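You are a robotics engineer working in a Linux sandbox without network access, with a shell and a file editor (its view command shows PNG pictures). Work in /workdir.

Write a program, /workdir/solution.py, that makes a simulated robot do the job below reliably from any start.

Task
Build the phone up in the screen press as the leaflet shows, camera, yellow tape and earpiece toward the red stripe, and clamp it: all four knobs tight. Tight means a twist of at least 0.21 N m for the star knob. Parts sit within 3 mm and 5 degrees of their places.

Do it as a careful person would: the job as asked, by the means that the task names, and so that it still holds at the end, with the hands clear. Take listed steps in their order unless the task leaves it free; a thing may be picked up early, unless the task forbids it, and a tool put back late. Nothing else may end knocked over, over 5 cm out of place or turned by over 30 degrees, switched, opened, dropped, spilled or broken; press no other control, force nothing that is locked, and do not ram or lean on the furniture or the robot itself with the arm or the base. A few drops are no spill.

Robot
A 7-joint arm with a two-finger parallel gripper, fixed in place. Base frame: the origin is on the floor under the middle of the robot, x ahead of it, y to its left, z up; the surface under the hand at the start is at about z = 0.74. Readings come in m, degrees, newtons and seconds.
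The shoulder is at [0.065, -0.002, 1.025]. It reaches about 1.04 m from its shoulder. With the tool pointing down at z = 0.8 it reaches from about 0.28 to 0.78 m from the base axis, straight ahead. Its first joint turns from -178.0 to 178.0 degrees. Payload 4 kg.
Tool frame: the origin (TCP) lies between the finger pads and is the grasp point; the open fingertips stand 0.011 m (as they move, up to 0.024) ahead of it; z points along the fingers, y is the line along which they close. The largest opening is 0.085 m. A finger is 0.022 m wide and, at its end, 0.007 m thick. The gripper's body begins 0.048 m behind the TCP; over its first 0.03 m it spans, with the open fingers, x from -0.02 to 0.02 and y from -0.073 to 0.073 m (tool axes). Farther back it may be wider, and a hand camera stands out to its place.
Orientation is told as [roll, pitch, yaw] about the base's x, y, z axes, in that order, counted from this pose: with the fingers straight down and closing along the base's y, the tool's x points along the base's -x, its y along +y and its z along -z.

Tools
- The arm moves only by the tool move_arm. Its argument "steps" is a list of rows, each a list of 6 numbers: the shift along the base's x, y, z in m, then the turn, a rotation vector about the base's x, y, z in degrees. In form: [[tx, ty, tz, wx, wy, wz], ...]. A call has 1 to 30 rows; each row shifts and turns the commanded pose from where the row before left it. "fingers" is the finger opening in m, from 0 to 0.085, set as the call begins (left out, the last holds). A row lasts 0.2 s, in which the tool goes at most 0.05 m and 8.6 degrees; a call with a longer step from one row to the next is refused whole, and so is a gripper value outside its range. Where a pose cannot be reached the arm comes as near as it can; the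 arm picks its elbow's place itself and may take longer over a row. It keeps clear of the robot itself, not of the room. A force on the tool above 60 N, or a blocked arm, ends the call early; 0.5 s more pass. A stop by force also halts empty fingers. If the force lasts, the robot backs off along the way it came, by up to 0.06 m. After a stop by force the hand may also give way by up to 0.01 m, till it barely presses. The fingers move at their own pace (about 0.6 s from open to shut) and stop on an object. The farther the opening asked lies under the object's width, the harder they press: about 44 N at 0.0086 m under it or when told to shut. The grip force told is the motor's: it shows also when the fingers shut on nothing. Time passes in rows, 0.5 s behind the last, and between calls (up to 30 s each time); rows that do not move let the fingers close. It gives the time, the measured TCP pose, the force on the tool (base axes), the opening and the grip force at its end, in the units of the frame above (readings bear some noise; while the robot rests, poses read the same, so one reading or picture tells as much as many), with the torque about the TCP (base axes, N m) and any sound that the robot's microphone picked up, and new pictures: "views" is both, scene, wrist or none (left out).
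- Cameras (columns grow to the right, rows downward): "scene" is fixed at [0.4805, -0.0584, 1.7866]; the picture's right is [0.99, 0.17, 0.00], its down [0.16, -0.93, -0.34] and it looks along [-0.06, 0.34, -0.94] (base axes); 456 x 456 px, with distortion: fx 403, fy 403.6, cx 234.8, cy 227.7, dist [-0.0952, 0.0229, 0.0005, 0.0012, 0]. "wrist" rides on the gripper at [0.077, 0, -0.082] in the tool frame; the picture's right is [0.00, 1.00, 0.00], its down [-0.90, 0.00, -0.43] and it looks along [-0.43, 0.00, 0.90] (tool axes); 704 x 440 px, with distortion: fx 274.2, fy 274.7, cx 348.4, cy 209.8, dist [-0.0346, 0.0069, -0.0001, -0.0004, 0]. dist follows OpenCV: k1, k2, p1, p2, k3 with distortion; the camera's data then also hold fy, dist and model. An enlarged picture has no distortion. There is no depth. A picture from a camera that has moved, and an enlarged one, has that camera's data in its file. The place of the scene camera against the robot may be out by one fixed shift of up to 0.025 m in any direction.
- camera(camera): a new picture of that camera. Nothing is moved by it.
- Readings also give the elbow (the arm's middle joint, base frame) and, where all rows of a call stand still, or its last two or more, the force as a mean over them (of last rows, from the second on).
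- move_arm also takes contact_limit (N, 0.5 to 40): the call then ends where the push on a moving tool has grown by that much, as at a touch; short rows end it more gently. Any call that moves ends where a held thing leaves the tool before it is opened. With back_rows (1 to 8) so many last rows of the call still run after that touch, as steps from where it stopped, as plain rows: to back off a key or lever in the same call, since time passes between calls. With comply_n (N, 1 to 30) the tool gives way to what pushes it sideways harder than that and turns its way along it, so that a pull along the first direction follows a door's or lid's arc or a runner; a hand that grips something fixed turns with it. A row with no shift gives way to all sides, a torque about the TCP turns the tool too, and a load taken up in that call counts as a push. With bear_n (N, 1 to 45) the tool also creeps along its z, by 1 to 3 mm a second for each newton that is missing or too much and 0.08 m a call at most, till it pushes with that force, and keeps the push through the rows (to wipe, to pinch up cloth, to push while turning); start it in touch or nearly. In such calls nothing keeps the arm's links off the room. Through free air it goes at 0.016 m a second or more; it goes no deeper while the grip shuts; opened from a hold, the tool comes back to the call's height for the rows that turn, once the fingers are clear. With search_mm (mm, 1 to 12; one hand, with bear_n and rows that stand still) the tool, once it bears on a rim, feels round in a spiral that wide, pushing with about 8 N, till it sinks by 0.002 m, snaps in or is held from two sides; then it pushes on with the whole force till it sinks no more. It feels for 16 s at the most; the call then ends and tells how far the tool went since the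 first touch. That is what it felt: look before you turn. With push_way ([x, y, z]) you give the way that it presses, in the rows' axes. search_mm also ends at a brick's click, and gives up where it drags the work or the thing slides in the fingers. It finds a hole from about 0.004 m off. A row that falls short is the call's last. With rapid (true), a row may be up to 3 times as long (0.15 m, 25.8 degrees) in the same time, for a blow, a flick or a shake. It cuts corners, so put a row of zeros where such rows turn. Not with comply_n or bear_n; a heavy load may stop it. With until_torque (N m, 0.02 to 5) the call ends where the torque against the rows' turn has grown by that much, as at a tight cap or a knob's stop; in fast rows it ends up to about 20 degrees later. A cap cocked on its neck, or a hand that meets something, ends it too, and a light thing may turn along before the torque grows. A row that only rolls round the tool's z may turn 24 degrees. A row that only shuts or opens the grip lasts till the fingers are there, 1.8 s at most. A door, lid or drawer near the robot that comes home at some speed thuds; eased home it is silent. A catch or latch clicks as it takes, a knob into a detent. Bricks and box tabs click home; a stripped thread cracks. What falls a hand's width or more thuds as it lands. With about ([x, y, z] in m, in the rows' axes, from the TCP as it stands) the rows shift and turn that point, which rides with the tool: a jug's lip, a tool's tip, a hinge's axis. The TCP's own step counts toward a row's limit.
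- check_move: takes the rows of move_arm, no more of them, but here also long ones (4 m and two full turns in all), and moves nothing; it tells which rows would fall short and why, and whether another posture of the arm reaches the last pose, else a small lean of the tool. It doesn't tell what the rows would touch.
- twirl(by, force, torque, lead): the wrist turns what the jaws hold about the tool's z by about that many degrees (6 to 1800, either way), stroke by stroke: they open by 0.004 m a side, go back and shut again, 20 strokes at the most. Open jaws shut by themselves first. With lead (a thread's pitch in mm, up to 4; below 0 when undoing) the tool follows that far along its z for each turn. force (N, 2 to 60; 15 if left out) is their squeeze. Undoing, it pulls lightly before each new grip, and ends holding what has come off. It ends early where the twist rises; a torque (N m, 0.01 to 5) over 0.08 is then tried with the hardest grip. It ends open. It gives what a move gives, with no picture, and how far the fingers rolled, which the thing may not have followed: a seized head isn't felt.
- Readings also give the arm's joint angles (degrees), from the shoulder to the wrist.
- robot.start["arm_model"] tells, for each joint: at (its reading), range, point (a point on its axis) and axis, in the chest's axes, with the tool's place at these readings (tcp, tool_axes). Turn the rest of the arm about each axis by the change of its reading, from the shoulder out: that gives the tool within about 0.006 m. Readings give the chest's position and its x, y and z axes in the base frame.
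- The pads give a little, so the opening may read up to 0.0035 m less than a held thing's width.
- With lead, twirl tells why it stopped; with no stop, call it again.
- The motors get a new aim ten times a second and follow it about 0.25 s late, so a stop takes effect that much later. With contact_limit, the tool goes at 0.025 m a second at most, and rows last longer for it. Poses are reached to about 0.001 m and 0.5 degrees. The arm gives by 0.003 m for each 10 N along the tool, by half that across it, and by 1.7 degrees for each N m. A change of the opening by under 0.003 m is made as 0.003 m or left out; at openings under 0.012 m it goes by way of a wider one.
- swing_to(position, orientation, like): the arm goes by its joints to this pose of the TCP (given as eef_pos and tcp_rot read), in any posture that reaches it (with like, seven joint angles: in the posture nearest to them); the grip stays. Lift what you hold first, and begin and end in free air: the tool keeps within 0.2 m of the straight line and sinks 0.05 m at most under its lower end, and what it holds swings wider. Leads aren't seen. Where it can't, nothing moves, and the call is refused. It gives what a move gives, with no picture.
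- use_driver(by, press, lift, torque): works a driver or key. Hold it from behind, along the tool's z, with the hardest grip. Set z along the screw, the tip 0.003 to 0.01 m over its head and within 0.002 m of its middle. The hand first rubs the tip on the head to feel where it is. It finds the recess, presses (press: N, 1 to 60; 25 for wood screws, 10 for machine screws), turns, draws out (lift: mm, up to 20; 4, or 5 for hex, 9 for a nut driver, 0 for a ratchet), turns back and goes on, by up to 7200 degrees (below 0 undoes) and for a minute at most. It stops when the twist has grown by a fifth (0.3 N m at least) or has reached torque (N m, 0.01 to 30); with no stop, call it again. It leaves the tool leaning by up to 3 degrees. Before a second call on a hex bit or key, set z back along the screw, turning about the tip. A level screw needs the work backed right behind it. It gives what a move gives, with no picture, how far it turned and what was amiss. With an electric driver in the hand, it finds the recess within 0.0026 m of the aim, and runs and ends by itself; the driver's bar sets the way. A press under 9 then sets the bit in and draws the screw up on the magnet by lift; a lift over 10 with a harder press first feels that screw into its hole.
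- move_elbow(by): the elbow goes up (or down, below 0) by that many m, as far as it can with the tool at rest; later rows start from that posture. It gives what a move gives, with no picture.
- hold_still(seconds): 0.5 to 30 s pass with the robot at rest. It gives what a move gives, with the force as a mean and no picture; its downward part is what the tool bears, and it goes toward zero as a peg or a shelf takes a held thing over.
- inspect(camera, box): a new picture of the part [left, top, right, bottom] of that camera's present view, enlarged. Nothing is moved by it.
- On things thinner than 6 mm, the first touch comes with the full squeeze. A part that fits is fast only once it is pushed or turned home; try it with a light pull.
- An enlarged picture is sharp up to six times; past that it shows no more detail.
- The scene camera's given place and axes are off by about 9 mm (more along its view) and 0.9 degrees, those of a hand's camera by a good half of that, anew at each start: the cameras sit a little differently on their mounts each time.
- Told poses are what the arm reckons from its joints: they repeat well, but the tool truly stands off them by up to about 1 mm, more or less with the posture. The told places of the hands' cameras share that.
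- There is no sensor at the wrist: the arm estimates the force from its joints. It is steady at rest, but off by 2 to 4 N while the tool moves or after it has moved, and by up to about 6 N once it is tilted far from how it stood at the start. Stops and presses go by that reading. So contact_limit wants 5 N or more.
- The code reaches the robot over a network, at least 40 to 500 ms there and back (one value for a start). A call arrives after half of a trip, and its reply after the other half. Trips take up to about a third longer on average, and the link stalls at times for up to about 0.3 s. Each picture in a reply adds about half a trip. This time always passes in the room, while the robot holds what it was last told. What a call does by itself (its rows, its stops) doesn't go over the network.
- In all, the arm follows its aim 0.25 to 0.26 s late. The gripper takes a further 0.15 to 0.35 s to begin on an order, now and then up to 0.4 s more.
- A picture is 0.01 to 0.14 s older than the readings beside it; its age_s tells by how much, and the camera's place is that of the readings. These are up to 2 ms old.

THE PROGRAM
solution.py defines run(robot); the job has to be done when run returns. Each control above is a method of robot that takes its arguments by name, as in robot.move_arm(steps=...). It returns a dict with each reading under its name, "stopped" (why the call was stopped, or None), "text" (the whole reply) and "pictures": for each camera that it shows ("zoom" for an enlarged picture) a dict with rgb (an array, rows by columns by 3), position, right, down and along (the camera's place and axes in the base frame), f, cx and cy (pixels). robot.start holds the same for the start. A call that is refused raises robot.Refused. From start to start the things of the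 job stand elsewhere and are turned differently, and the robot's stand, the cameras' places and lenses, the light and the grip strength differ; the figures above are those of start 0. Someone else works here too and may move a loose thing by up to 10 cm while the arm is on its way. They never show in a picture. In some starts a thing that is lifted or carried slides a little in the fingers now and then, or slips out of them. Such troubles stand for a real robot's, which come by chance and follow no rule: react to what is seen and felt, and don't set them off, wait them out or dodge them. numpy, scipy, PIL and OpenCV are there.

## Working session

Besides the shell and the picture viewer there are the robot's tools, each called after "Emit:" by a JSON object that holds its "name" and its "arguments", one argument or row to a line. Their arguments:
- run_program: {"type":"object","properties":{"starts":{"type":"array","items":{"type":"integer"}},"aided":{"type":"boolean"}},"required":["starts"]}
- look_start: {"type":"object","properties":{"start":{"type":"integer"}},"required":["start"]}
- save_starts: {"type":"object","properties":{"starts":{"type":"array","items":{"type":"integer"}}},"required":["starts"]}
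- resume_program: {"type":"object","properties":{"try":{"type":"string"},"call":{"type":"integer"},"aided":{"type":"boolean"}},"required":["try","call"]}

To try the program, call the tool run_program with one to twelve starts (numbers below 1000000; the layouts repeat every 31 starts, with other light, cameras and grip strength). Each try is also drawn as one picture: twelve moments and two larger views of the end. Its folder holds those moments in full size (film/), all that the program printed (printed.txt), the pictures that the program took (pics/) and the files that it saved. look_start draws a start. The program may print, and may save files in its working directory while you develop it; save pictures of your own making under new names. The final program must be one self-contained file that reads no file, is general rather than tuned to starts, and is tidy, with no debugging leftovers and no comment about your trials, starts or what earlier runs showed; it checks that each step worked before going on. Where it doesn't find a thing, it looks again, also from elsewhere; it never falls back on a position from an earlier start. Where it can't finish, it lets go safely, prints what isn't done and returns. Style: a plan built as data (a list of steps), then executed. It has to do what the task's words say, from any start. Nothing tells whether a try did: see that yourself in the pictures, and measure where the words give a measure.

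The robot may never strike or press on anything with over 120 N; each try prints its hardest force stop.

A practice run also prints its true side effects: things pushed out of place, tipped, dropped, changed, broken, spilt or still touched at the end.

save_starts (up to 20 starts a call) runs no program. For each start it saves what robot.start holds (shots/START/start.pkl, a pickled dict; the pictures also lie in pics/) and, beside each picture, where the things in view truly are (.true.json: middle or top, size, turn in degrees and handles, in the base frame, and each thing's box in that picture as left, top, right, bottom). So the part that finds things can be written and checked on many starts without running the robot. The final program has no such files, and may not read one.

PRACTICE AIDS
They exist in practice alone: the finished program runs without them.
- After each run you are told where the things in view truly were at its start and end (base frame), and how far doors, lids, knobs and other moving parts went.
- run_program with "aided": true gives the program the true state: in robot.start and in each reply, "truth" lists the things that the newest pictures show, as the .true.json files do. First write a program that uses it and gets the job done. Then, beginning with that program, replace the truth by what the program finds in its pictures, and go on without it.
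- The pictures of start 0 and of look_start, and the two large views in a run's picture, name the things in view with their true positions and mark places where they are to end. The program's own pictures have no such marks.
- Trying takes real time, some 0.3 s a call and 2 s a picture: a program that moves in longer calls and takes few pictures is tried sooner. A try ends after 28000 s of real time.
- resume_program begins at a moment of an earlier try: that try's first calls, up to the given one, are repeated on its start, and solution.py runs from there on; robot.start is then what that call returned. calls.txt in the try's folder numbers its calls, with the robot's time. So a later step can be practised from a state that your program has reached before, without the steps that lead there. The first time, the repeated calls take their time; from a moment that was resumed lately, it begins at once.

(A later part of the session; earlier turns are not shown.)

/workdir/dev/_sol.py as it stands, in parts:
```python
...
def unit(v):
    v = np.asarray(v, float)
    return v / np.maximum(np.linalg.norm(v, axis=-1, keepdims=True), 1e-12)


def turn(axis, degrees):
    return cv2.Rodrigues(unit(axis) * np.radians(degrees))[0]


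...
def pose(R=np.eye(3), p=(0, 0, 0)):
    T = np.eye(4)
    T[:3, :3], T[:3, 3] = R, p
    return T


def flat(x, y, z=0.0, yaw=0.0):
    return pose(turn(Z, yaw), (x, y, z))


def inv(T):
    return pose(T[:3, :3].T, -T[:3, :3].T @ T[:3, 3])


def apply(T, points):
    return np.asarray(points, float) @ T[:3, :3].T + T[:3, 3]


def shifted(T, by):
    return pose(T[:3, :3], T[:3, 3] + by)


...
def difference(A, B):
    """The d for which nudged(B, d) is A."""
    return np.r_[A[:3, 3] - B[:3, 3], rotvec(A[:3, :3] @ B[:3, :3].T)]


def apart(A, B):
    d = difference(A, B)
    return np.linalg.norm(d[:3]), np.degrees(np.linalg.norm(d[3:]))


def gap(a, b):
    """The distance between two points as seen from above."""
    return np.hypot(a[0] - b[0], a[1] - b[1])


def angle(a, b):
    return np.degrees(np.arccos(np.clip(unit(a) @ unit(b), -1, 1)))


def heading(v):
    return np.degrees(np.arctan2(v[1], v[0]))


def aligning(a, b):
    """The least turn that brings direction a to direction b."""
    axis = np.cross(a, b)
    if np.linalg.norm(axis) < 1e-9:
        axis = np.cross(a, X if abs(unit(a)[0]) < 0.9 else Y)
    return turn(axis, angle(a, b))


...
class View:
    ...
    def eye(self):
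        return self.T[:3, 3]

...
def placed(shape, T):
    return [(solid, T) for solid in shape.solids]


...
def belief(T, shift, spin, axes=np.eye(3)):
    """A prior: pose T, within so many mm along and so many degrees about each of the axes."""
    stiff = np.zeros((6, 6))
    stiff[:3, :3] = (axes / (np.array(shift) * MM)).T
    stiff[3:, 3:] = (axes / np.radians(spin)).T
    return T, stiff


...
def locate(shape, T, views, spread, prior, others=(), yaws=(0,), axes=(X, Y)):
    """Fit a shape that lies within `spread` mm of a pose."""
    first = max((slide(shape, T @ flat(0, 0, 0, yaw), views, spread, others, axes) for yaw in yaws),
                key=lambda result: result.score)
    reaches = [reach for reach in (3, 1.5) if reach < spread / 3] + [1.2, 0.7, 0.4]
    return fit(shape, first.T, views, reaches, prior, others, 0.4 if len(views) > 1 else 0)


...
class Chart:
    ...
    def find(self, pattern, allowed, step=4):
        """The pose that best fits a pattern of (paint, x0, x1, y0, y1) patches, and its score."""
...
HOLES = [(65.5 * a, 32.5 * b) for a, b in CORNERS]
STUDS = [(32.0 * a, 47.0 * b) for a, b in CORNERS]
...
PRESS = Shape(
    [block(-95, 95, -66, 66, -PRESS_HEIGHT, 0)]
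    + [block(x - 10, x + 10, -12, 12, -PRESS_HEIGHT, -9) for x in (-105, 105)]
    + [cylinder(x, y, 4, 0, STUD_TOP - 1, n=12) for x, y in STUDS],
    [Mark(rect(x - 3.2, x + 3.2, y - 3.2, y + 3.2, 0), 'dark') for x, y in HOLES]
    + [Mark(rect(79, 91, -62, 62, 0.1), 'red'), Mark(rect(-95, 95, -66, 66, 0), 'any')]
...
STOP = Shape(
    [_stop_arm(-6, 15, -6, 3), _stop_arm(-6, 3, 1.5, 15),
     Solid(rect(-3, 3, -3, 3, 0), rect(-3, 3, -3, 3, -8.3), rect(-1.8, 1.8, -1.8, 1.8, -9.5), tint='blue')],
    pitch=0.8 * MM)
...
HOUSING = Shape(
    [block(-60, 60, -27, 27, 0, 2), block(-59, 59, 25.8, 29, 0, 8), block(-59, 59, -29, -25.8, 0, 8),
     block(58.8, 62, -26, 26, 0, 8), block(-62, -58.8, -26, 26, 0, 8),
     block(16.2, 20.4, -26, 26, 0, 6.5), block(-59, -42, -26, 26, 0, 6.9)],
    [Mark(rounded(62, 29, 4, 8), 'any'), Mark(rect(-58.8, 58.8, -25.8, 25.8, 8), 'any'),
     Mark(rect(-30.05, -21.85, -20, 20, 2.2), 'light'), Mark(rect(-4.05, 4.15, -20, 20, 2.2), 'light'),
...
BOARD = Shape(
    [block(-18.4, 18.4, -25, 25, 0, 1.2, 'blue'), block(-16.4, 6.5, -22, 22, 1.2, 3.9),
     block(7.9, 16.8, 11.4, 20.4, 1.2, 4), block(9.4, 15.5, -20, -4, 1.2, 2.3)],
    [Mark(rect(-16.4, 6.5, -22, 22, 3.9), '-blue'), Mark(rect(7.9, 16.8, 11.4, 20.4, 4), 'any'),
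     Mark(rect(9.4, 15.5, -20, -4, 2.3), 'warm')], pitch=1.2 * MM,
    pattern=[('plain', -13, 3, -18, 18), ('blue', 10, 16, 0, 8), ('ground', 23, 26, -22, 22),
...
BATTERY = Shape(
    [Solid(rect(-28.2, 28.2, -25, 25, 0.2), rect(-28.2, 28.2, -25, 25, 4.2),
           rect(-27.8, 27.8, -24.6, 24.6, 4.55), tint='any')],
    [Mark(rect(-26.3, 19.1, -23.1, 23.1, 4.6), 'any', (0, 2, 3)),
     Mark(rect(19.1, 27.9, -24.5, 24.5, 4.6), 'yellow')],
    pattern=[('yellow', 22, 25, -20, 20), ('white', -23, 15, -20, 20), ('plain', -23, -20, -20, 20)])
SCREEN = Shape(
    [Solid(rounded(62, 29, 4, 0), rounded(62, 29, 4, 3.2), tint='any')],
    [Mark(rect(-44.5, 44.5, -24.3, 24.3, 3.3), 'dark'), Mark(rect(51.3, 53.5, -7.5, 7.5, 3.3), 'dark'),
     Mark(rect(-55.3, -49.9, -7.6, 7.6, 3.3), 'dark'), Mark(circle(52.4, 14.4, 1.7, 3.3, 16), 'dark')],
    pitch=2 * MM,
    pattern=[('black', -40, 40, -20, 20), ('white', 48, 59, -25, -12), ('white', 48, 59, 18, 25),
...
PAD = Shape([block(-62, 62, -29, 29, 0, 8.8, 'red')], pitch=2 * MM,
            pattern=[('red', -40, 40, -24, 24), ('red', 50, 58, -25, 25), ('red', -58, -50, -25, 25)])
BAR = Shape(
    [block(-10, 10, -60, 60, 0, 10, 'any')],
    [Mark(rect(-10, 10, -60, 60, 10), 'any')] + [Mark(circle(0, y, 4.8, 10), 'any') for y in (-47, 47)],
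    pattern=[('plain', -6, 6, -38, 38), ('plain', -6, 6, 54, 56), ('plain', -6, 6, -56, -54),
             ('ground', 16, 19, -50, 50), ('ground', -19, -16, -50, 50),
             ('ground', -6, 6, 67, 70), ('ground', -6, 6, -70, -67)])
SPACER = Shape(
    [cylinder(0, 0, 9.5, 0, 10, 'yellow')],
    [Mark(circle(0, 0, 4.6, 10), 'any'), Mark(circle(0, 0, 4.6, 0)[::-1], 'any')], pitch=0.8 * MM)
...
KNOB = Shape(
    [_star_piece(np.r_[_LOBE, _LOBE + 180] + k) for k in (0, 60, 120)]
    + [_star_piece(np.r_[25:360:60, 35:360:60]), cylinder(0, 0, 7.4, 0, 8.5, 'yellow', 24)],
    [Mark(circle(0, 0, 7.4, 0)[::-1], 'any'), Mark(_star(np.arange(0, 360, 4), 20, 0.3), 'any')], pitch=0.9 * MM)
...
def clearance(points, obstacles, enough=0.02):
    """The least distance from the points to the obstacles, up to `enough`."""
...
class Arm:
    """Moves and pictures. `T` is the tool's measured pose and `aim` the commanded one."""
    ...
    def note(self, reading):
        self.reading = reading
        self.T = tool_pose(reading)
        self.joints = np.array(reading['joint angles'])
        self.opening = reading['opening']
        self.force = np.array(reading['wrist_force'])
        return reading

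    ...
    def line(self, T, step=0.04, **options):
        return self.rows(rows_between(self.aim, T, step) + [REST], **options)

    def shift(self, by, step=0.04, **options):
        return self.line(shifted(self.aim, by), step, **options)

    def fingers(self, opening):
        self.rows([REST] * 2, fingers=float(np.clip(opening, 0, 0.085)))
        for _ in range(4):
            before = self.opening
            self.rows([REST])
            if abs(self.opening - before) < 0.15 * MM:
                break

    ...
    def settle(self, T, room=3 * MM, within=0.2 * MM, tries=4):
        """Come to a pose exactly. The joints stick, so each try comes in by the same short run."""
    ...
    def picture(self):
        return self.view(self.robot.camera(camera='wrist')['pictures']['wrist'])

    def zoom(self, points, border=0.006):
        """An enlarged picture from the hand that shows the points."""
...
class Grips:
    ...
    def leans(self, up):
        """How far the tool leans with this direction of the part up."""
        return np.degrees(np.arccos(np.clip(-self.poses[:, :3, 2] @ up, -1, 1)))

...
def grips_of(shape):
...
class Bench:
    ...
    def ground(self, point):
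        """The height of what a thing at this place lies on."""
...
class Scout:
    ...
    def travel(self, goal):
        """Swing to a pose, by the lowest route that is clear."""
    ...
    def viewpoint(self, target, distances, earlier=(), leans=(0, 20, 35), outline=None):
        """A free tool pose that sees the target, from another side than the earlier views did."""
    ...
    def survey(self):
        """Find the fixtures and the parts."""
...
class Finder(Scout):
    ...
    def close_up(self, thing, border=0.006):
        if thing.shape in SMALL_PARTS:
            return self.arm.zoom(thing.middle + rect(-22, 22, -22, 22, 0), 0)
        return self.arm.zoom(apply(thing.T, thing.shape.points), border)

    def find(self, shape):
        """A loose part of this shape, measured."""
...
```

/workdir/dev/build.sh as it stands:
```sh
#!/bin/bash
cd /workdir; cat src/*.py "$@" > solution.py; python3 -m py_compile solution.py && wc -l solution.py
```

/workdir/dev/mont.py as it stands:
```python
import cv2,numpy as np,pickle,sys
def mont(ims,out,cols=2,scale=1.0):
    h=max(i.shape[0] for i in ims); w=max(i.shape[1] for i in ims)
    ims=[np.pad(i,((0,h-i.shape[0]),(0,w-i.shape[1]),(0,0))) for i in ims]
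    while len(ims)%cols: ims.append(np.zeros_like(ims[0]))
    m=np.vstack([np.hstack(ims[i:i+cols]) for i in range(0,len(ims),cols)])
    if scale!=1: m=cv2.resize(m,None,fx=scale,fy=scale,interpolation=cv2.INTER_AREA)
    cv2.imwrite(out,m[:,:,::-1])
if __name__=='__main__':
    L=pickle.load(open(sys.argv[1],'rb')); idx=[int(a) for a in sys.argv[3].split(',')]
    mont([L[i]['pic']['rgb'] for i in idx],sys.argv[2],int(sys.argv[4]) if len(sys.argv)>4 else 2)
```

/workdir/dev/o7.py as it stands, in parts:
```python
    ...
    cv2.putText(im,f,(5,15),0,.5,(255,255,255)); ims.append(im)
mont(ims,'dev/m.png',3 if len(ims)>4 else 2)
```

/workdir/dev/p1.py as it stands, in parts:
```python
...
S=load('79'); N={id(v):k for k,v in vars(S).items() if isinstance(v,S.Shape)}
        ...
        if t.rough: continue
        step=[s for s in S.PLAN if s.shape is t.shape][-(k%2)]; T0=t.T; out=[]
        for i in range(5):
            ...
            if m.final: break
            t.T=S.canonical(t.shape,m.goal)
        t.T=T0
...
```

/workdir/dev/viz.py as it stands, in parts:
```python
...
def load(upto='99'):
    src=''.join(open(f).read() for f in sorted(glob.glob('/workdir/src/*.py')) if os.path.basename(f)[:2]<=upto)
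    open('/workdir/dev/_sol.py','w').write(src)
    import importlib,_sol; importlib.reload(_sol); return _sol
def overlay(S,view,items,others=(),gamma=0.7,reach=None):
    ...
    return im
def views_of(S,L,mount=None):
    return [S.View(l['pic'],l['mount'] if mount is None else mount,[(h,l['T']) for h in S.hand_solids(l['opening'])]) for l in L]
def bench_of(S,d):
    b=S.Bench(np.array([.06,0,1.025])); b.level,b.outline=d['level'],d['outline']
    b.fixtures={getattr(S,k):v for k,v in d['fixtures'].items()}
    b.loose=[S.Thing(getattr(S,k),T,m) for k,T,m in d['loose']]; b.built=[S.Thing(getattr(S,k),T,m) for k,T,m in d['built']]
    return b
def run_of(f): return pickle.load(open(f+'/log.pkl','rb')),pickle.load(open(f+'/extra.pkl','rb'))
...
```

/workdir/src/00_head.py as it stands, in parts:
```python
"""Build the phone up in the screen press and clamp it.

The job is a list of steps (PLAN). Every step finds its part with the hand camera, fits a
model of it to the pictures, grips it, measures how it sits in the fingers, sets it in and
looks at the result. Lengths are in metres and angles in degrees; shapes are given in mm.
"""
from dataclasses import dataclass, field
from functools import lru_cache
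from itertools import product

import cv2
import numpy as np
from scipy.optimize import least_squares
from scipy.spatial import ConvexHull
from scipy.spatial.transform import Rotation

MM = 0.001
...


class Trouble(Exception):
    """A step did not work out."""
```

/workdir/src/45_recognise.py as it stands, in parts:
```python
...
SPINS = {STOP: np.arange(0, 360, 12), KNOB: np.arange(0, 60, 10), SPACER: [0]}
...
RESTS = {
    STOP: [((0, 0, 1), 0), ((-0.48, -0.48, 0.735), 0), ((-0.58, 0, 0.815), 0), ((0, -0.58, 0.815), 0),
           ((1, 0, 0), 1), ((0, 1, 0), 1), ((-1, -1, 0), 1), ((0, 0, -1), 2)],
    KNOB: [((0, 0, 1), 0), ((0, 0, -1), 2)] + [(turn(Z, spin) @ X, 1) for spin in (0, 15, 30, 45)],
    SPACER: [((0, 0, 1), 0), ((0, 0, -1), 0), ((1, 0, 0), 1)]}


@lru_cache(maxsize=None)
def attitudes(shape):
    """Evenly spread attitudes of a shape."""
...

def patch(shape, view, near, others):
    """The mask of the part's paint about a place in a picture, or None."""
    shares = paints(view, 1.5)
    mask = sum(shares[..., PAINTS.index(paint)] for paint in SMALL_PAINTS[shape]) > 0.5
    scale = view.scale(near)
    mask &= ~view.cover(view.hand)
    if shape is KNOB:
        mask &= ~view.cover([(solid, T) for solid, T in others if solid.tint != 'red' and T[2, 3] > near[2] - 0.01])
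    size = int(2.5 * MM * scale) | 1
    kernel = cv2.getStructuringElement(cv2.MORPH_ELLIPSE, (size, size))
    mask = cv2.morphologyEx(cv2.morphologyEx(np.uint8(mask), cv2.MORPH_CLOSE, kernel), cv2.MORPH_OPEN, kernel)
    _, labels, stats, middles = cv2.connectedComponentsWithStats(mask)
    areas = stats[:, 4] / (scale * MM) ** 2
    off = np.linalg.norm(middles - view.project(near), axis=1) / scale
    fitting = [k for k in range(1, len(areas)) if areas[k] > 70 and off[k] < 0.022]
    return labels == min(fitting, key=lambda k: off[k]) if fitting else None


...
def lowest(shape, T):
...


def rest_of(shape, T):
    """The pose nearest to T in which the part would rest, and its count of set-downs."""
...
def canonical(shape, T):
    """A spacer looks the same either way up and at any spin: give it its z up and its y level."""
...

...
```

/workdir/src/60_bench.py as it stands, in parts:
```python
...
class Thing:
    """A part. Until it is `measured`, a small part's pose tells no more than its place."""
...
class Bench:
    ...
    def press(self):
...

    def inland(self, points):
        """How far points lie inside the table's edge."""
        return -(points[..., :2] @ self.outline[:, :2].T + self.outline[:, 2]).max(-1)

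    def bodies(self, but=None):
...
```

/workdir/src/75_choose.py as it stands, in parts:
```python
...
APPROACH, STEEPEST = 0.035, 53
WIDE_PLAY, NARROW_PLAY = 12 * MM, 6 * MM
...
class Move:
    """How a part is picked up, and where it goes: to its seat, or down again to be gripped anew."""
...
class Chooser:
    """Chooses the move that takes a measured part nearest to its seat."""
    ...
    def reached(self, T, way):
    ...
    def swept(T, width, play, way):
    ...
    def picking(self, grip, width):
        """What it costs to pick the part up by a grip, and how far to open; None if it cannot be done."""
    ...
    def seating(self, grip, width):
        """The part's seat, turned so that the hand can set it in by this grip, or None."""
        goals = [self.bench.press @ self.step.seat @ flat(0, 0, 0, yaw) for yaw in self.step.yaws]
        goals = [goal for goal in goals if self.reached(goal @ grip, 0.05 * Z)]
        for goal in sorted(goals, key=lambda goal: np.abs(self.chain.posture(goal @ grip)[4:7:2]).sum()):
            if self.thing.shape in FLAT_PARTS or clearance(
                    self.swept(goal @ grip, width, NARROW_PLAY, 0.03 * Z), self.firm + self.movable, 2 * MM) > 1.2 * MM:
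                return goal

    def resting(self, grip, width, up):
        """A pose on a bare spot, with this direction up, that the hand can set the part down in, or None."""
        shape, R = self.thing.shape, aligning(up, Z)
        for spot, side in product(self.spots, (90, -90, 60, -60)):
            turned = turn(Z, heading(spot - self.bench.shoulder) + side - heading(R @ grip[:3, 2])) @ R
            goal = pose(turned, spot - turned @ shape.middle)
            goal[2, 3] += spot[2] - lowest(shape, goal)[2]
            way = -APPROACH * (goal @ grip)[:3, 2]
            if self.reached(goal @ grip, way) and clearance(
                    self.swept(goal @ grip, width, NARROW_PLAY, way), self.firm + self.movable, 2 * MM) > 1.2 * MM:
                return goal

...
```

```bash
cd /workdir; python3 - <<'E'
p='/workdir/src/45_recognise.py'; s=open(p).read()
old=s[s.index("@lru_cache(maxsize=None)\ndef attitudes"):s.index("def patch(")]
new='''CENTRES = {STOP: (2.1, 2.1, 5.8), KNOB: (0, 0, 12), SPACER: (0, 0, 5)}


def directions(count):
    """Evenly spread directions."""
    k = np.arange(count) + 0.5
    z, a = 1 - 2 * k / count, k * np.pi * (3 - np.sqrt(5))
    return np.vstack([Z, -Z, np.c_[np.sqrt(1 - z * z) * np.cos(a), np.sqrt(1 - z * z) * np.sin(a), z]])


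@lru_cache(maxsize=None)
def attitudes(shape):
    """Evenly spread attitudes of a shape."""
    spins = np.array([turn(Z, spin) for spin in SPINS[shape]])
    return np.vstack([aligning(Z, axis) @ spins for axis in directions(300)])


@lru_cache(maxsize=None)
def set_downs(shape):
    """Directions to have up as a part is let go: each with the set-downs still needed and how far it tumbles."""
    first = ups = directions(1000)
    corners = shape.points - np.array(CENTRES[shape]) * MM
    for _ in range(300):
        feet = corners[(ups @ corners.T).argmin(1)]
        ups = unit(ups + 0.01 * unit(feet - (feet * ups).sum(1)[:, None] * ups))
    counts = np.array([rest_of(shape, pose(aligning(up, Z)))[1] for up in ups])
    return [(a, counts[first @ a > np.cos(np.radians(14))].max(), angle(a, b))
            for k, (a, b) in enumerate(zip(first, ups)) if k < 2 or k % 2]


'''
s=s.replace(old,new).replace("(1, 0, 0), 1)]}\n\n\nCENTRES","(1, 0, 0), 1)]}\nCENTRES")
open(p,'w').write(s)
p='/workdir/src/75_choose.py'; s=open(p).read()
old=s[s.index("    def resting("):]
new='''    def resting(self, grip, width, up, height):
        """A pose over a bare spot, with this direction up, that the hand can let the part go in, or None.

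        The part lies crosswise to the arm there, since the hand leans best to its sides.
        """
        shape, R = self.thing.shape, aligning(up, Z)
        across = heading(R @ (Z if abs(up[2]) < 0.93 else grip[:3, 2]))
        for side, spot in product((90, -90, 65, -65), self.spots):
            turned = turn(Z, heading(spot - self.bench.shoulder) + side - across) @ R
            goal = pose(turned, np.r_[(spot - turned @ shape.middle)[:2], spot[2] + height])
            way = -APPROACH * (goal @ grip)[:3, 2]
            if self.reached(goal @ grip, way) and clearance(
                    self.swept(goal @ grip, width, NARROW_PLAY, way), self.firm + self.movable, 2 * MM) > 0.9 * MM:
                return goal

    def candidates(self, grips):
        """Rows of a cost, a grip's index, the part's direction that is to be up and its height when let go."""
        shape, T = self.thing.shape, self.thing.T
        floor = min(self.bench.ground(self.thing.middle + 0.015 * way) for way in (X, -X, Y, -Y))
        usable = np.flatnonzero((grips.leans(T[2, :3]) < STEEPEST)
                                & (grips.lowest(T[2, :3], NARROW_PLAY) > floor - T[2, 3] + 0.9 * MM))
        grips = grips[usable]
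        base = grips.weakness + (grips.leans(T[2, :3]) / 30) ** 2
        final = grips.leans(Z) < self.step.lean
        if shape is KNOB:
            final &= np.linalg.norm(grips.poses[:, :2, 3], axis=1) < 0.5 * MM
        rows = [np.c_[base + (grips.leans(Z) / 15) ** 2, usable, np.zeros((len(usable), 4))][final]]
        now = rest_of(shape, T)[1] if shape in RESTS else 0
        for up, count, tumble in set_downs(shape) if shape in RESTS else ():
            touching = -(shape.points @ up).min()
            height = np.maximum(touching, 1.5 * MM - grips.lowest(up, NARROW_PLAY))
            cost = (base + (grips.leans(up) / 30) ** 2 + (height - touching) / (3 * MM) + (tumble / 25) ** 2
                    + 8 + 8 * count + 8 * (count >= now > 0))
            good = (grips.leans(up) < STEEPEST) & (height < touching + 6 * MM)
            rows.append(np.c_[cost, usable, np.tile(up, (len(usable), 1)), height][good])
        rows = np.vstack(rows)
        return rows[rows[:, 0].argsort()]

    def choose(self):
        grips, picks, misses = grips_of(self.thing.shape), {}, Counter()
        least, best = np.inf, None
        for cost, k, *up, height in self.candidates(grips):
            k, final = int(k), not any(up)
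            if cost >= least or (best and len(picks) > 2500):
                break
            if k not in picks:
                picks[k] = self.picking(grips.poses[k], grips.widths[k])
            if picks[k] and cost + picks[k][0] < least and misses[k] < 6:
                grip, width = grips.poses[k], grips.widths[k]
                goal = self.seating(grip, width) if final else self.resting(grip, width, np.array(up), height)
                misses[k] += goal is None
                if goal is not None:
                    least, best = cost + picks[k][0], Move(grip, width, picks[k][1], goal, final)
        if not best:
            raise Trouble('the part cannot be gripped where it lies')
        return best


'''
s=s.replace(old,new)
open(p,'w').write(s)
p='/workdir/src/00_head.py'; s=open(p).read()
s=s.replace("from dataclasses","from collections import Counter\nfrom dataclasses")
open(p,'w').write(s)
p='/workdir/dev/p1.py'; s=open(p).read()
s=s.replace("t.T=S.canonical(t.shape,m.goal)","""up=m.goal[2,:3]; co=t.shape.points-np.array(S.CENTRES[t.shape])*1e-3
            for _ in range(400):
                ft=co[(co@up).argmin()]; up=S.unit(up+0.01*S.unit(ft-(ft@up)*up))
            R=S.aligning(m.goal[:3,:3]@up,S.Z)@m.goal[:3,:3]; T=S.rest_of(t.shape,S.pose(R,m.goal[:3,3]))[0]; ft=S.lowest(t.shape,T); T[2,3]+=b.ground(ft)-ft[2]
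            out[-1]+='g%.0f'%((S.lowest(t.shape,m.goal)[2]-b.ground(ft))*1e3)
            t.T=S.canonical(t.shape,T)""")
open(p,'w').write(s)
E
time python3 dev/p1.py runs/013_start5 runs/013_start7
```

```text
runs/013_start5 spots [array([0.58, 0.08]), array([0.58, 0.1 ]), array([0.  , 0.64])]
  7 STOP r0.64 tilt 43 [w21+6 29>2 t29 3.5s]g0 [w21+12 45>10 seat 2.5s]
  8 STOP r0.65 tilt 0 [w21+6 0>0 seat 1.6s]
  9 STOP r0.40 tilt 180 [w21+12 30>48 t102 0.4s]g0 [w30+12 15>29 t46 0.3s]g0 [w30+12 23>20 seat 1.1s]
  10 STOP r0.44 tilt 0 [w21+12 0>0 seat 0.7s]
  12 KNOB r0.74 tilt 90 [w26+12 16>16 t89 0.3s]g0 [w29+12 35>35 t20 0.4s]g0 [w26+12 0>0 seat 0.6s]
runs/013_start7 spots [array([0.04, 0.56]), array([ 0.66, -0.  ]), array([0.64, 0.02])]
  7 STOP r0.52 tilt 43 [w21+6 34>15 seat 0.8s]
  8 STOP r0.44 tilt 0 [w21+12 0>0 seat 0.8s]
  9 STOP r0.84 tilt 0 [w21+12 10>10 seat 0.6s]
  10 STOP r0.51 tilt 0 [w21+12 0>0 seat 0.8s]
  11 KNOB r0.71 tilt 90 [w26+12 14>20 t87 0.4s]g0 [w29+12 35>39 t16 0.3s]g0 [w26+12 0>0 seat 0.6s]
  12 KNOB r0.91 tilt 0 [w26+12 25>21 t4 0.7s]g0 [w26+12 0>0 seat 0.6s]
  13 KNOB r0.80 tilt 0 [w26+12 5>5 t0 0.6s]g0 [w26+12 0>0 seat 0.6s]
  14 KNOB r0.80 tilt 0 [w26+12 5>5 t0 0.7s]g0 [w26+12 0>0 seat 0.6s]
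  18 SPACER r0.77 tilt 90 [w19+12 30>28 t148 0.4s]g1 [w19+12 0>0 seat 0.4s]
real	0m41.709s
user	0m42.725s
sys	0m1.011s
```

```bash
cd /workdir
cat > src/58_plan.py <<'E'
# ---------------------------------------------------------------- the job

@dataclass(eq=False)
class Step:
    """A step of the leaflet: parts of one shape, and their seats on the press.

    `entry`: how high (mm) over its seat a part first meets anything.
    `drop`: how high (mm) over its seat it is when the hand can take it no deeper.
    `push`: the force (N) that takes it there.
    `yaws`: the turns about z that leave it the same.
    `lean`: how far the hand may lean while it sets the part in.
    `guide`: the thing whose edges show where the seat is.
    """
    name: str
    shape: Shape
    seats: list
    entry: float
    drop: float = 0.0
    push: float = 8.0
    yaws: tuple = (0,)
    lean: float = 1.0
    guide: Shape = PRESS


def seat(x, y, z, yaw=0):
    return flat(x * MM, y * MM, z * MM, yaw)


ANY_YAW = tuple(range(0, 360, 30))
PLAN = [
    Step('corner stops', STOP, [seat(x, y, 0, 90 * k) for k, (x, y) in enumerate(HOLES)], 9.5, push=15, lean=23),
    Step('housing', HOUSING, [seat(0, 0, 0)], 13.5),
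    Step('logic board', BOARD, [seat(39.6, 0, 2.2)], 5.8, drop=4.1, guide=HOUSING),
    Step('battery', BATTERY, [seat(-12.95, 0, 2.2)], 5.8, drop=3.8, guide=HOUSING),
    Step('screen', SCREEN, [seat(0, 0, 8)], 5.5),
    Step('pressure pad', PAD, [seat(0, 0, 11.3)], 2.2, yaws=(0, 180)),
    Step('clamp bars', BAR, [seat(x, 0, 20.1) for x in (-32, 32)], 27.4, yaws=(0, 180)),
    Step('spacers', SPACER, [seat(x, y, 30.1) for x, y in STUDS], 17.4, yaws=ANY_YAW, lean=23),
    Step('star knobs', KNOB, [seat(x, y, 40.1) for x, y in STUDS], 7.4, drop=6.4, yaws=ANY_YAW)]


E
python3 - <<'E'
p='/workdir/src/75_choose.py'; s=open(p).read()
s=s.replace("goals = [self.bench.press @ self.step.seat @ flat(0, 0, 0, yaw) for yaw in self.step.yaws]","goals = [place @ flat(0, 0, 0, yaw) for place in self.bench.vacant(self.step) for yaw in self.step.yaws]")
s=s.replace('''"""The part's seat, turned so''','''"""A seat for the part, turned so''')
open(p,'w').write(s)
p='/workdir/src/60_bench.py'; s=open(p).read()
s=s.replace('''    def inland(self''','''    def vacant(self, step):
        """The seats of a step that have no part yet."""
        return [T for T in (self.press @ place for place in step.seats)
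                if not any(thing.shape is step.shape and gap(thing.T[:3, 3], T[:3, 3]) < 0.02 for thing in self.built)]

    def inland(self''')
open(p,'w').write(s)
p='/workdir/dev/p1.py'; s=open(p).read()
s=s.replace("[-(k%2)]","[0]")
open(p,'w').write(s)
E
cat > src/80_work.py <<'E'
# ---------------------------------------------------------------- picking up and setting in

SQUEEZE = 9 * MM


@dataclass
class Held:
    """A part in the fingers, and its pose in the tool's frame."""
    thing: Thing
    T: np.ndarray
    width: float

    @property
    def shape(self):
        return self.thing.shape


class Worker(Finder):
    """Brings the parts to their seats."""

    def pick(self, thing, move):
        """Grip a measured part and lift it; tells whether it was still there."""
        arm, bench, shape = self.arm, self.bench, thing.shape
        arm.fingers(move.width + move.play)
        self.travel(thing.T @ move.grip @ pose(p=-APPROACH * Z))
        prior = belief(thing.T, (2, 2, 0.03), (0.03, 0.03, 0.03 if shape is SPACER else 2))
        result = locate(shape, thing.T, [self.close_up(thing)], 4, prior, bench.bodies(thing))
        if result.score < 0.4 or apart(result.T, thing.T)[0] > 3 * MM:
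            return False
        thing.T = result.T
        T = thing.T @ move.grip
        arm.line(T @ pose(p=-10 * MM * Z), 0.01, contact_limit=10)
        arm.line(T, 2 * MM, contact_limit=8)
        if apart(arm.T, T)[0] > 2 * MM:
            arm.line(T @ pose(p=-APPROACH * Z))
            raise Trouble('the fingers met something on their way to the part')
        arm.fingers(move.width - SQUEEZE)
        off = apply(inv(T), arm.T[:3, 3]) * [1, 0, 1]
        self.held = Held(thing, shifted(inv(move.grip), -off), move.width)
        bench.loose.remove(thing)
        arm.shift(0.03 * Z, 0.01)
        return True

    def regard(self):
        """Measure how the part sits in the fingers."""
        arm, held = self.arm, self.held
        if abs(arm.opening - held.width + 1.5 * MM) > 3.5 * MM:
            raise Trouble('the part is not in the fingers')
        T, axes = arm.T @ held.T, arm.T[:3, :3]
        view = arm.zoom(apply(T, held.shape.points), 0.008)
        result = locate(held.shape, T, [view], 3, belief(T, (1, 0.6, 0.2), (0.3, 2, 1), axes), axes=axes.T[:2])
        if result.score < 0.4:
            raise Trouble('the part does not sit in the fingers as it should')
        held.T = inv(arm.T) @ result.T

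    def sight(self, step, goal):
        """A seat's pose as the camera sees it from here."""
        bench = self.bench
        guide = next((thing for thing in bench.built if thing.shape is step.guide), Thing(PRESS, bench.press))
        view = self.arm.zoom(apply(guide.T, guide.shape.points))
        others = placed(self.held.shape, self.arm.T @ self.held.T)
        others += [(solid, thing.T) for thing in bench.built if thing is not guide for solid in thing.solids]
        result = fit(guide.shape, guide.T, [view], (2.5, 1.5, 0.8, 0.5),
                     belief(guide.T, (1, 1, 0.2), (0.05, 0.05, 0.3)), others)
        return result.T @ inv(guide.T) @ goal if result.score > 0.5 else goal

    def let_go(self, play=NARROW_PLAY, way=None):
        arm, held = self.arm, self.held
        held.thing.T, self.held = arm.T @ held.T, None
        arm.fingers(held.width + play)
        arm.shift(-APPROACH * arm.T[:3, 2] if way is None else way, 0.008)
        return held.thing

    def set_down(self, goal):
        """Put the held part on a bare spot."""
        arm = self.arm
        self.travel(shifted(goal @ inv(self.held.T), 0.02 * Z))
        self.regard()
        T = goal @ inv(self.held.T)
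        arm.line(shifted(T, 4 * MM * Z), 0.005)
        arm.line(T, 1 * MM, contact_limit=5)
        thing = self.let_go()
        thing.T, thing.measured, thing.doubt = pose(p=thing.middle), False, -1.0
        self.bench.loose.append(thing)

    def set_in(self, step, goal):
        """Lower the held part into its seat and let it go."""
        arm, held = self.arm, self.held
        self.travel(shifted(goal @ inv(held.T), (step.entry + 14) * MM * Z))
        self.regard()
        goal = self.sight(step, goal)
        T = goal @ inv(held.T)
        arm.settle(shifted(T, (step.entry + 3) * MM * Z))
        arm.shift(-(step.entry + 5 - step.drop) * MM * Z, 1 * MM, contact_limit=step.push)
        if held.shape is KNOB:
            self.tighten()
        thing = self.let_go(way=0.04 * Z)
        thing.T = goal
        self.bench.built.append(thing)

    def tighten(self):
        arm = self.arm
        for _ in range(3):
            arm.note(arm.robot.twirl(by=1800, force=15, torque=0.35, lead=1.25))
        arm.aim = arm.T

    def inspect(self, thing):
        views = []
        for _ in range(2):
            self.travel(self.viewpoint(thing.middle, (0.19, 0.23), views))
            views.append(self.close_up(thing))
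        return locate(thing.shape, thing.T, views, 4, belief(thing.T, (3, 3, 3), (5, 5, 5)), self.bench.bodies(thing))

    def build_in(self, step):
        while True:
            thing = self.find(step.shape)
            move = Chooser(self.arm.chain, self.bench, thing, step).choose()
            if self.pick(thing, move):
                self.regard()
                if move.final:
                    break
                self.set_down(move.goal)
        self.set_in(step, move.goal)
        self.inspect(thing)


E
cat > dev/rec.py <<'E'
import pickle,time as _time,os as _os
LOG=[]
TAG=['']
NAMES={id(v):k for k,v in list(globals().items()) if isinstance(v,Shape)}
np.set_printoptions(suppress=True,precision=2,linewidth=170)
def show(T): return '%s yaw %.1f tilt %.1f'%(np.round(T[:3,3]*1000,1),heading(T[:3,0]),angle(T[:3,2],Z))
def sd(A,B):
    d=difference(inv(B)@A,np.eye(4)); return '%s %s'%(np.round(d[:3]*1000,2),np.round(np.degrees(d[3:]),1))
def dump_bench(b):
    th=lambda t:(NAMES[id(t.shape)],t.T,t.measured)
    return dict(level=b.level,outline=b.outline,fixtures={NAMES[id(k)]:v for k,v in b.fixtures.items()},loose=[th(t) for t in b.loose],built=[th(t) for t in b.built],spots=b.spots)
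def save(**extra):
    pickle.dump(LOG,open('log.pkl','wb')); pickle.dump(extra,open('extra.pkl','wb'))
W=[None]
_view=Arm.view
def _logged(self,picture):
    w=W[0]; ok,enc=cv2.imencode('.png',picture['rgb'])
    LOG.append(dict(pic=dict(picture,rgb=None),png=enc,T=self.T,opening=self.opening,mount=self.mount,tag=TAG[0],t=self.reading['t'],call=CALLS[0],
                    bench=w and dict(dump_bench(w.bench),spots=None),held=w and w.held and (NAMES[id(w.held.shape)],w.held.T)))
    v=_view(self,picture); v.n=len(LOG)-1; return v
Arm.view=_logged
CALLS=[0]
class Spy:
    def __init__(s,r): s.r=r; s.start=r.start; s.Refused=r.Refused; s.truth=None
    def __getattr__(s,n):
        def call(**k):
            try: o=getattr(s.r,n)(**k)
            except s.Refused as e: print('   REFUSED',n,e); raise
            finally: CALLS[0]+=1
            if o.get('truth'): s.truth=o['truth']
            if n=='twirl' or o.get('stopped') or k.get('bear_n') or 'sound' in o:
                print('   #%d'%CALLS[0],n,{a:b for a,b in k.items() if a!='steps'},'->',o.get('stopped'),np.array(o['eef_pos'])*1e3,'F',o['wrist_force'],'M',o['wrist_torque'],'op %.1f'%(o['opening']*1e3),o.get('sound',''),o['text'].split('\nt:')[0][:300] if n=='twirl' or k.get('search_mm') else '')
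            return o
        return call
def _wrap(cls,name,after=None):
    f=getattr(cls,name)
    def g(self,*a,**k):
        old=TAG[0]; TAG[0]=name; pre=(W[0].held.T.copy() if W[0].held else None)
        try: r=f(self,*a,**k)
        finally: TAG[0]=old
        if after: print(' %s #%d p%d'%(name,CALLS[0],len(LOG)-1),after(self,a,r,pre))
        return r
    setattr(cls,name,g)
LAST=[None]
_fit=fit
def fit(*a,**k):
    LAST[0]=_fit(*a,**k); return LAST[0]
def _nm(t): return NAMES[id(t.shape)]
_wrap(Worker,'sweep'); _wrap(Worker,'calibrate',lambda s,a,r,p:show(s.bench.press))
_wrap(Worker,'examine_small',lambda s,a,r,p:'%s %s %s'%(_nm(a[0]),r,show(a[0].T)))
_wrap(Worker,'examine_flat',lambda s,a,r,p:'%s %s %s %.2f'%(_nm(a[0]),r,show(a[0].T),LAST[0].score))
_wrap(Chooser,'choose',lambda s,a,m,p:'w%.0f+%.0f %.0f>%.0f %s'%(m.width*1e3,m.play*1e3,angle((s.thing.T@m.grip)[:3,2],-Z),angle((m.goal@m.grip)[:3,2],-Z),'seat' if m.final else 'down '+show(m.goal)))
_wrap(Worker,'pick',lambda s,a,r,p:'%s %.2f op %.1f grip %.0f'%(r,LAST[0].score,s.arm.opening*1e3,s.arm.reading['gripper_force']))
_wrap(Worker,'regard',lambda s,a,r,p:'%.2f %s op %.1f'%(LAST[0].score,np.r_[(apply(s.held.T,s.held.shape.middle)-apply(p,s.held.shape.middle))*1e3,np.degrees(difference(s.held.T,p)[3:])],s.arm.opening*1e3))
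_wrap(Worker,'sight',lambda s,a,r,p:'%.2f %s'%(LAST[0].score,sd(r,a[1])))
_wrap(Worker,'inspect',lambda s,a,r,p:'%.2f %s'%(r.score,sd(r.T,a[0].T)))
_let=Worker.let_go
def _let_go(self,*a,**k):
    print(' let_go #%d'%CALLS[0],show(inv(self.bench.press)@self.arm.T@self.held.T),'F',self.arm.force); return _let(self,*a,**k)
Worker.let_go=_let_go
E
cat > dev/t4.py <<'E'
def run(robot):
    w=W[0]=Worker(Spy(robot))
    try:
        w.survey()
        for step in PLAN:
            while w.bench.vacant(step):
                w.build_in(step)
    except Trouble as e:
        print('TROUBLE',e)
    finally:
        print('t',w.arm.reading['t'])
        save(bench=dump_bench(w.bench),mount=w.arm.mount)
E
sed -i "s|^def views_of(S,L,mount=None):|def views_of(S,L,mount=None):\n    for l in L:\n        if l['pic']['rgb'] is None: l['pic']['rgb']=cv2.imdecode(l['png'],1)|" dev/viz.py
dev/build.sh dev/rec.py dev/t4.py
```

```text
1889 solution.py
```

Emit:
{"name": "run_program", "arguments": {
  "starts": [0]
}}

```text
start 0: the program ran to its end; ended at 338 s after 168 calls; force stops 0; side effects: sp housing is still touched; picture: runs/014_start0/film.png
truly, at the start (base frame, m): gold phone housing middle [0.224, 0.453, 0.76], turned -53.0 degrees; blue logic board middle [0.16, 0.588, 0.758], turned -53.0 degrees; flat phone battery middle [0.248, 0.654, 0.758], turned -53.0 degrees; new phone screen middle [0.296, 0.507, 0.758], turned -53.0 degrees; orange pressure pad middle [0.368, 0.561, 0.76], turned -53.0 degrees; blue corner stop middle [0.686, 0.339, 0.751], turned 125.0 degrees; blue corner stop middle [0.725, -0.015, 0.751], turned -98.0 degrees; blue corner stop middle [0.44, 0.233, 0.746], turned -54.0 degrees; blue corner stop middle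 [0.728, 0.164, 0.759], turned -168.0 degrees; clamp bar middle [0.624, 0.26, 0.761], turned -45.0 degrees; clamp bar middle [0.663, 0.22, 0.761], turned -45.0 degrees; yellow spacer middle [0.537, 0.495, 0.745], turned -157.0 degrees; yellow spacer middle [0.615, 0.454, 0.745], turned -51.0 degrees; yellow spacer middle [0.54, 0.049, 0.745], turned 53.0 degrees; yellow spacer middle [0.472, 0.114, 0.745], turned 92.0 degrees; star knob middle [0.893, 0.102, 0.75], turned -105.0 degrees
truly, at the end (base frame, m): gold phone housing middle [0.225, 0.453, 0.79], turned -53.0 degrees; flat phone battery middle [0.248, 0.654, 0.758], turned -53.0 degrees; new phone screen middle [0.296, 0.507, 0.758], turned -53.0 degrees; orange pressure pad middle [0.368, 0.561, 0.76], turned -53.0 degrees; blue corner stop middle [0.45, 0.423, 0.76], turned 45.0 degrees; blue corner stop middle [0.497, 0.297, 0.76], turned -135.0 degrees; blue corner stop middle [0.537, 0.337, 0.76], turned -44.0 degrees; blue corner stop middle [0.41, 0.384, 0.76], turned 135.0 degrees; clamp bar middle [0.624, 0.26, 0.761], turned -45.0 degrees; clamp bar middle [0.663, 0.22, 0.761], turned -45.0 degrees; yellow spacer middle [0.537, 0.495, 0.745], turned -157.0 degrees; yellow spacer middle [0.615, 0.454, 0.745], turned -51.0 degrees; yellow spacer middle [0.54, 0.049, 0.745], turned 53.0 degrees; yellow spacer middle [0.472, 0.114, 0.745], turned 92.0 degrees; star knob middle [0.893, 0.102, 0.75], turned -105.0 degrees; star knob middle [0.832, 0.258, 0.75], turned 61.0 degrees
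 calibrate #28 p13 [473.3 359.8 758.5] yaw -45.1 tilt 0.0
 examine_small #33 p16 STOP True [679.5 339.9 750. ] yaw -54.7 tilt 0.0
 choose #33 p16 w21+12 0>0 seat
 pick #42 p17 True 0.85 op 21.2 grip 44
 regard #43 p18 0.41 [ 0.09  0.72  0.01  0.01 -0.09  0.18] op 21.2
 regard #46 p19 0.54 [ 0.82  0.05  0.02  0.03  0.06 -0.3 ] op 21.2
 sight #47 p20 0.98 [0.21 0.07 0.02] [ 0.  0. -0.]
 let_go #52 [-65.4  32.    0.7] yaw -90.0 tilt 0.2 F [-1.  -1.1  6.3]
 inspect #59 p22 0.87 [-0.    0.01 -0.14] [-0.1 -0.5 -0.3]
 examine_small #65 p25 STOP True [446.4 231.8 749.4] yaw 126.0 tilt 42.7
 choose #65 p25 w30+12 23>20 seat
 pick #74 p26 True 0.89 op 29.5 grip 34
 regard #75 p27 0.68 [ 0.6   1.03  0.04 -0.02  0.13 -0.02] op 29.5
 regard #78 p28 0.70 [-0.76 -0.32 -0.01 -0.01  0.1   0.14] op 29.5
 sight #79 p29 0.94 [ 0.41 -0.23  0.08] [0. 0. 0.]
   #84 move_arm {'contact_limit': 15} -> stopped in row 15: the force on the tool changed by as much as was asked; the commanded pose now lies on the row's line, as far along as the tool got [539.7 337.  797. ] F [1.1, 1.9, -0.5] M [-0.62, 0.17, -0.02] op 29.5  
 let_go #84 [66.  32.9  8.5] yaw -180.0 tilt 0.2 F [ 1.1  1.9 -0.5]
 inspect #91 p31 0.77 [-0.29 -0.4   0.51] [ 0.3 -0.4  1.2]
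 examine_small #96 p34 STOP True [723.9 158.4 758. ] yaw 12.0 tilt 0.0
 choose #96 p34 w21+12 0>0 seat
 pick #105 p35 True 0.77 op 20.9 grip 43
 regard #106 p36 0.57 [ 0.3   0.53  0.05  0.01 -0.35  0.36] op 20.9
 regard #109 p37 0.50 [ 1.37 -0.48  0.07 -0.02 -0.38 -0.2 ] op 20.9
 sight #110 p38 0.99 [-0.22 -0.22  0.01] [-0. -0. -0.]
 let_go #115 [-64.8 -32.8   2.9] yaw -0.1 tilt 0.3 F [ 1.8 -3.  10.3]
 inspect #122 p40 0.81 [-0.16 -0.14  0.36] [0.2 0.3 0.1]
 examine_small #127 p43 STOP True [729.1 -20.4 750. ] yaw 82.0 tilt 0.0
 choose #127 p43 w21+12 0>0 seat
 pick #136 p44 True 0.93 op 20.9 grip 35
 regard #137 p45 0.63 [-0.01  0.91 -0.03  0.02 -0.46 -0.17] op 20.9
 regard #140 p46 0.69 [ 0.26 -0.63  0.01 -0.02 -0.06  0.22] op 20.9
 sight #141 p47 0.99 [ 0.38  0.05 -0.05] [0. 0. 0.]
 let_go #146 [ 65.5 -32.2   0.5] yaw 90.1 tilt 0.6 F [-0.7 -1.6  6.6]
 inspect #153 p49 0.77 [-0.49  0.34  0.37] [ 0.6 -0.1 -0.2]
 examine_flat #158 p52 HOUSING True [224.1 451.6 756.5] yaw -53.1 tilt 0.0 0.96
 choose #158 p52 w58+12 0>0 seat
 pick #167 p53 True 0.89 op 58.0 grip 36
 regard #168 p54 0.89 [ 0.03 -0.08 -0.24 -0.01  0.23 -0.11] op 58.0
TROUBLE no clear way for the arm
t 337.3
```

```bash
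cd /workdir; cat > dev/v1.py <<'E'
# overlay of held part / things on logged pictures:  v1.py run cols idx...
import sys; sys.path.insert(0,'dev')
from viz import *
S=load('89'); L,E=run_of(sys.argv[1]); ims=[]
cols=int(sys.argv[2])
for a in sys.argv[3:]:
    raw=a.endswith('r'); k=int(a.rstrip('r')); l=L[k]; v=views_of(S,[l])[0]
    nxt=L[k+1] if k+1<len(L) and l['tag']=='regard' and L[k+1]['held'] else l
    items=[]
    if nxt['held']: items=[(getattr(S,nxt['held'][0]),l['T']@nxt['held'][1])]
    else:
        b=bench_of(S,(L[k+1] if k+1<len(L) else l)['bench']); items=[(t.shape,t.T) for t in b.loose+b.built if not t.rough]
    im=overlay(S,v,[] if raw else items,reach=None)
    cv2.putText(im,'%d %s'%(k,l['tag']),(5,20),0,.7,(255,255,255),2)
    ims.append(im if cols<3 else cv2.resize(im,None,fx=2/cols,fy=2/cols,interpolation=cv2.INTER_AREA))
mont(ims,'dev/m.png',cols)
E
python3 dev/v1.py runs/014_start0 3 18 19 20 27 28 29 36 37 54
```

```text
(no output)
```

View /workdir/dev/m.png

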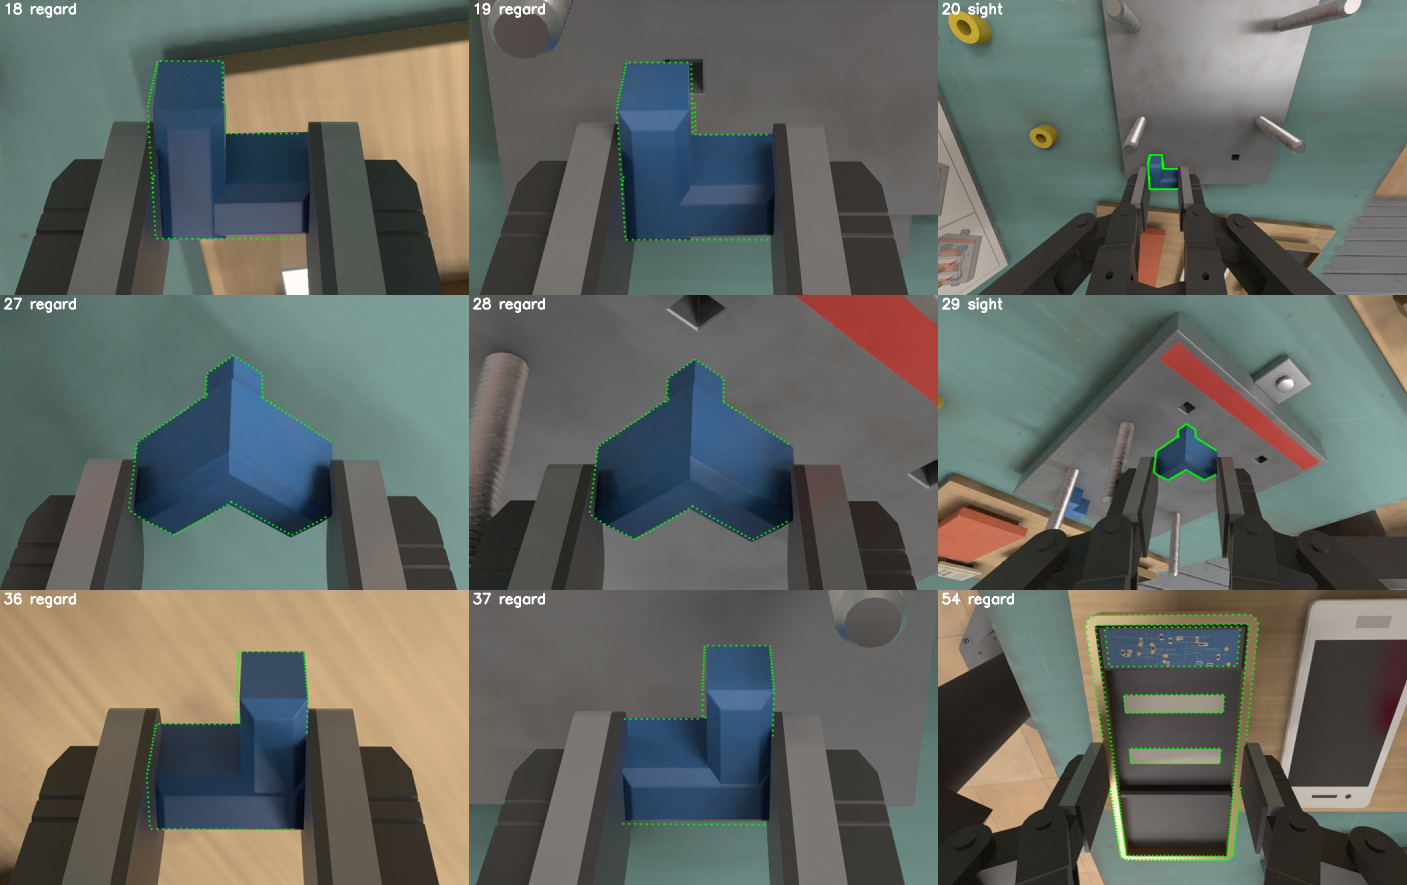

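```bash
cd /workdir; cat > dev/h1.py <<'E'
import sys; sys.path.insert(0,'dev')
from viz import *
np.set_printoptions(suppress=True,precision=2,linewidth=170)
S=load('89'); L,E=run_of(sys.argv[1]); ims=[]
for k,l in enumerate(L):
    if l['tag']!='regard' or (len(sys.argv)>2 and l['held'][0] not in sys.argv[2]): continue
    v=views_of(S,[l])[0]; sh=getattr(S,l['held'][0]); T=l['T']@l['held'][1]; ax=l['T'][:3,:3]
    r=S.locate(sh,T,[v],3,S.belief(T,(5,5,8),(3,5,3),ax),axes=ax.T[:2])
    r=S.fit(sh,r.T,[v],(1,.6,.4,.3),S.belief(T,(5,5,8),(3,5,3),ax))
    H=S.inv(l['T'])@r.T
    print(k,l['held'][0],'%.2f'%r.score,r.count,'mid',S.apply(H,sh.middle)*1e3,'prior',S.apply(l['held'][1],sh.middle)*1e3,np.degrees(S.difference(H,l['held'][1])[3:]))
    ims.append(overlay(S,v,[(sh,r.T)],reach=0.6)[:,130:580])
mont(ims[:6],'dev/m.png',3)
E
python3 dev/h1.py runs/014_start0
```

```text
18 STOP 0.70 119 mid [ 5.39  1.05 26.25] prior [ 6.09 -0.   24.74] [ 2.   -1.79 -0.71]
19 STOP 0.78 120 mid [ 5.53  0.4  27.3 ] prior [ 6.18  0.72 24.76] [ 1.54 -1.93 -0.95]
27 STOP 0.73 133 mid [ 7.87  1.09 27.17] prior [ 7.19 -0.   27.21] [-0.48  0.4  -0.08]
28 STOP 0.70 131 mid [ 7.19  0.71 26.96] prior [ 7.8   1.03 27.25] [-0.3   0.11  0.06]
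36 STOP 0.80 117 mid [ 5.69  1.32 25.02] prior [ 6.    0.   24.12] [-0.69  0.4  -1.15]
37 STOP 0.83 109 mid [ 5.8   0.2  27.41] prior [ 6.3   0.53 24.16] [ 1.14 -0.89  0.14]
45 STOP 0.89 101 mid [-7.01  1.   25.99] prior [-5.67  0.   24.54] [ 0.92 -1.18  1.77]
46 STOP 0.90 79 mid [-6.79  0.2  25.93] prior [-5.68  0.91 24.51] [ 0.06 -2.44  0.23]
54 HOUSING 0.93 479 mid [ 0.26 -0.1  17.14] prior [ 0.16  0.   17.63] [ 0.    0.16 -0.06]
```

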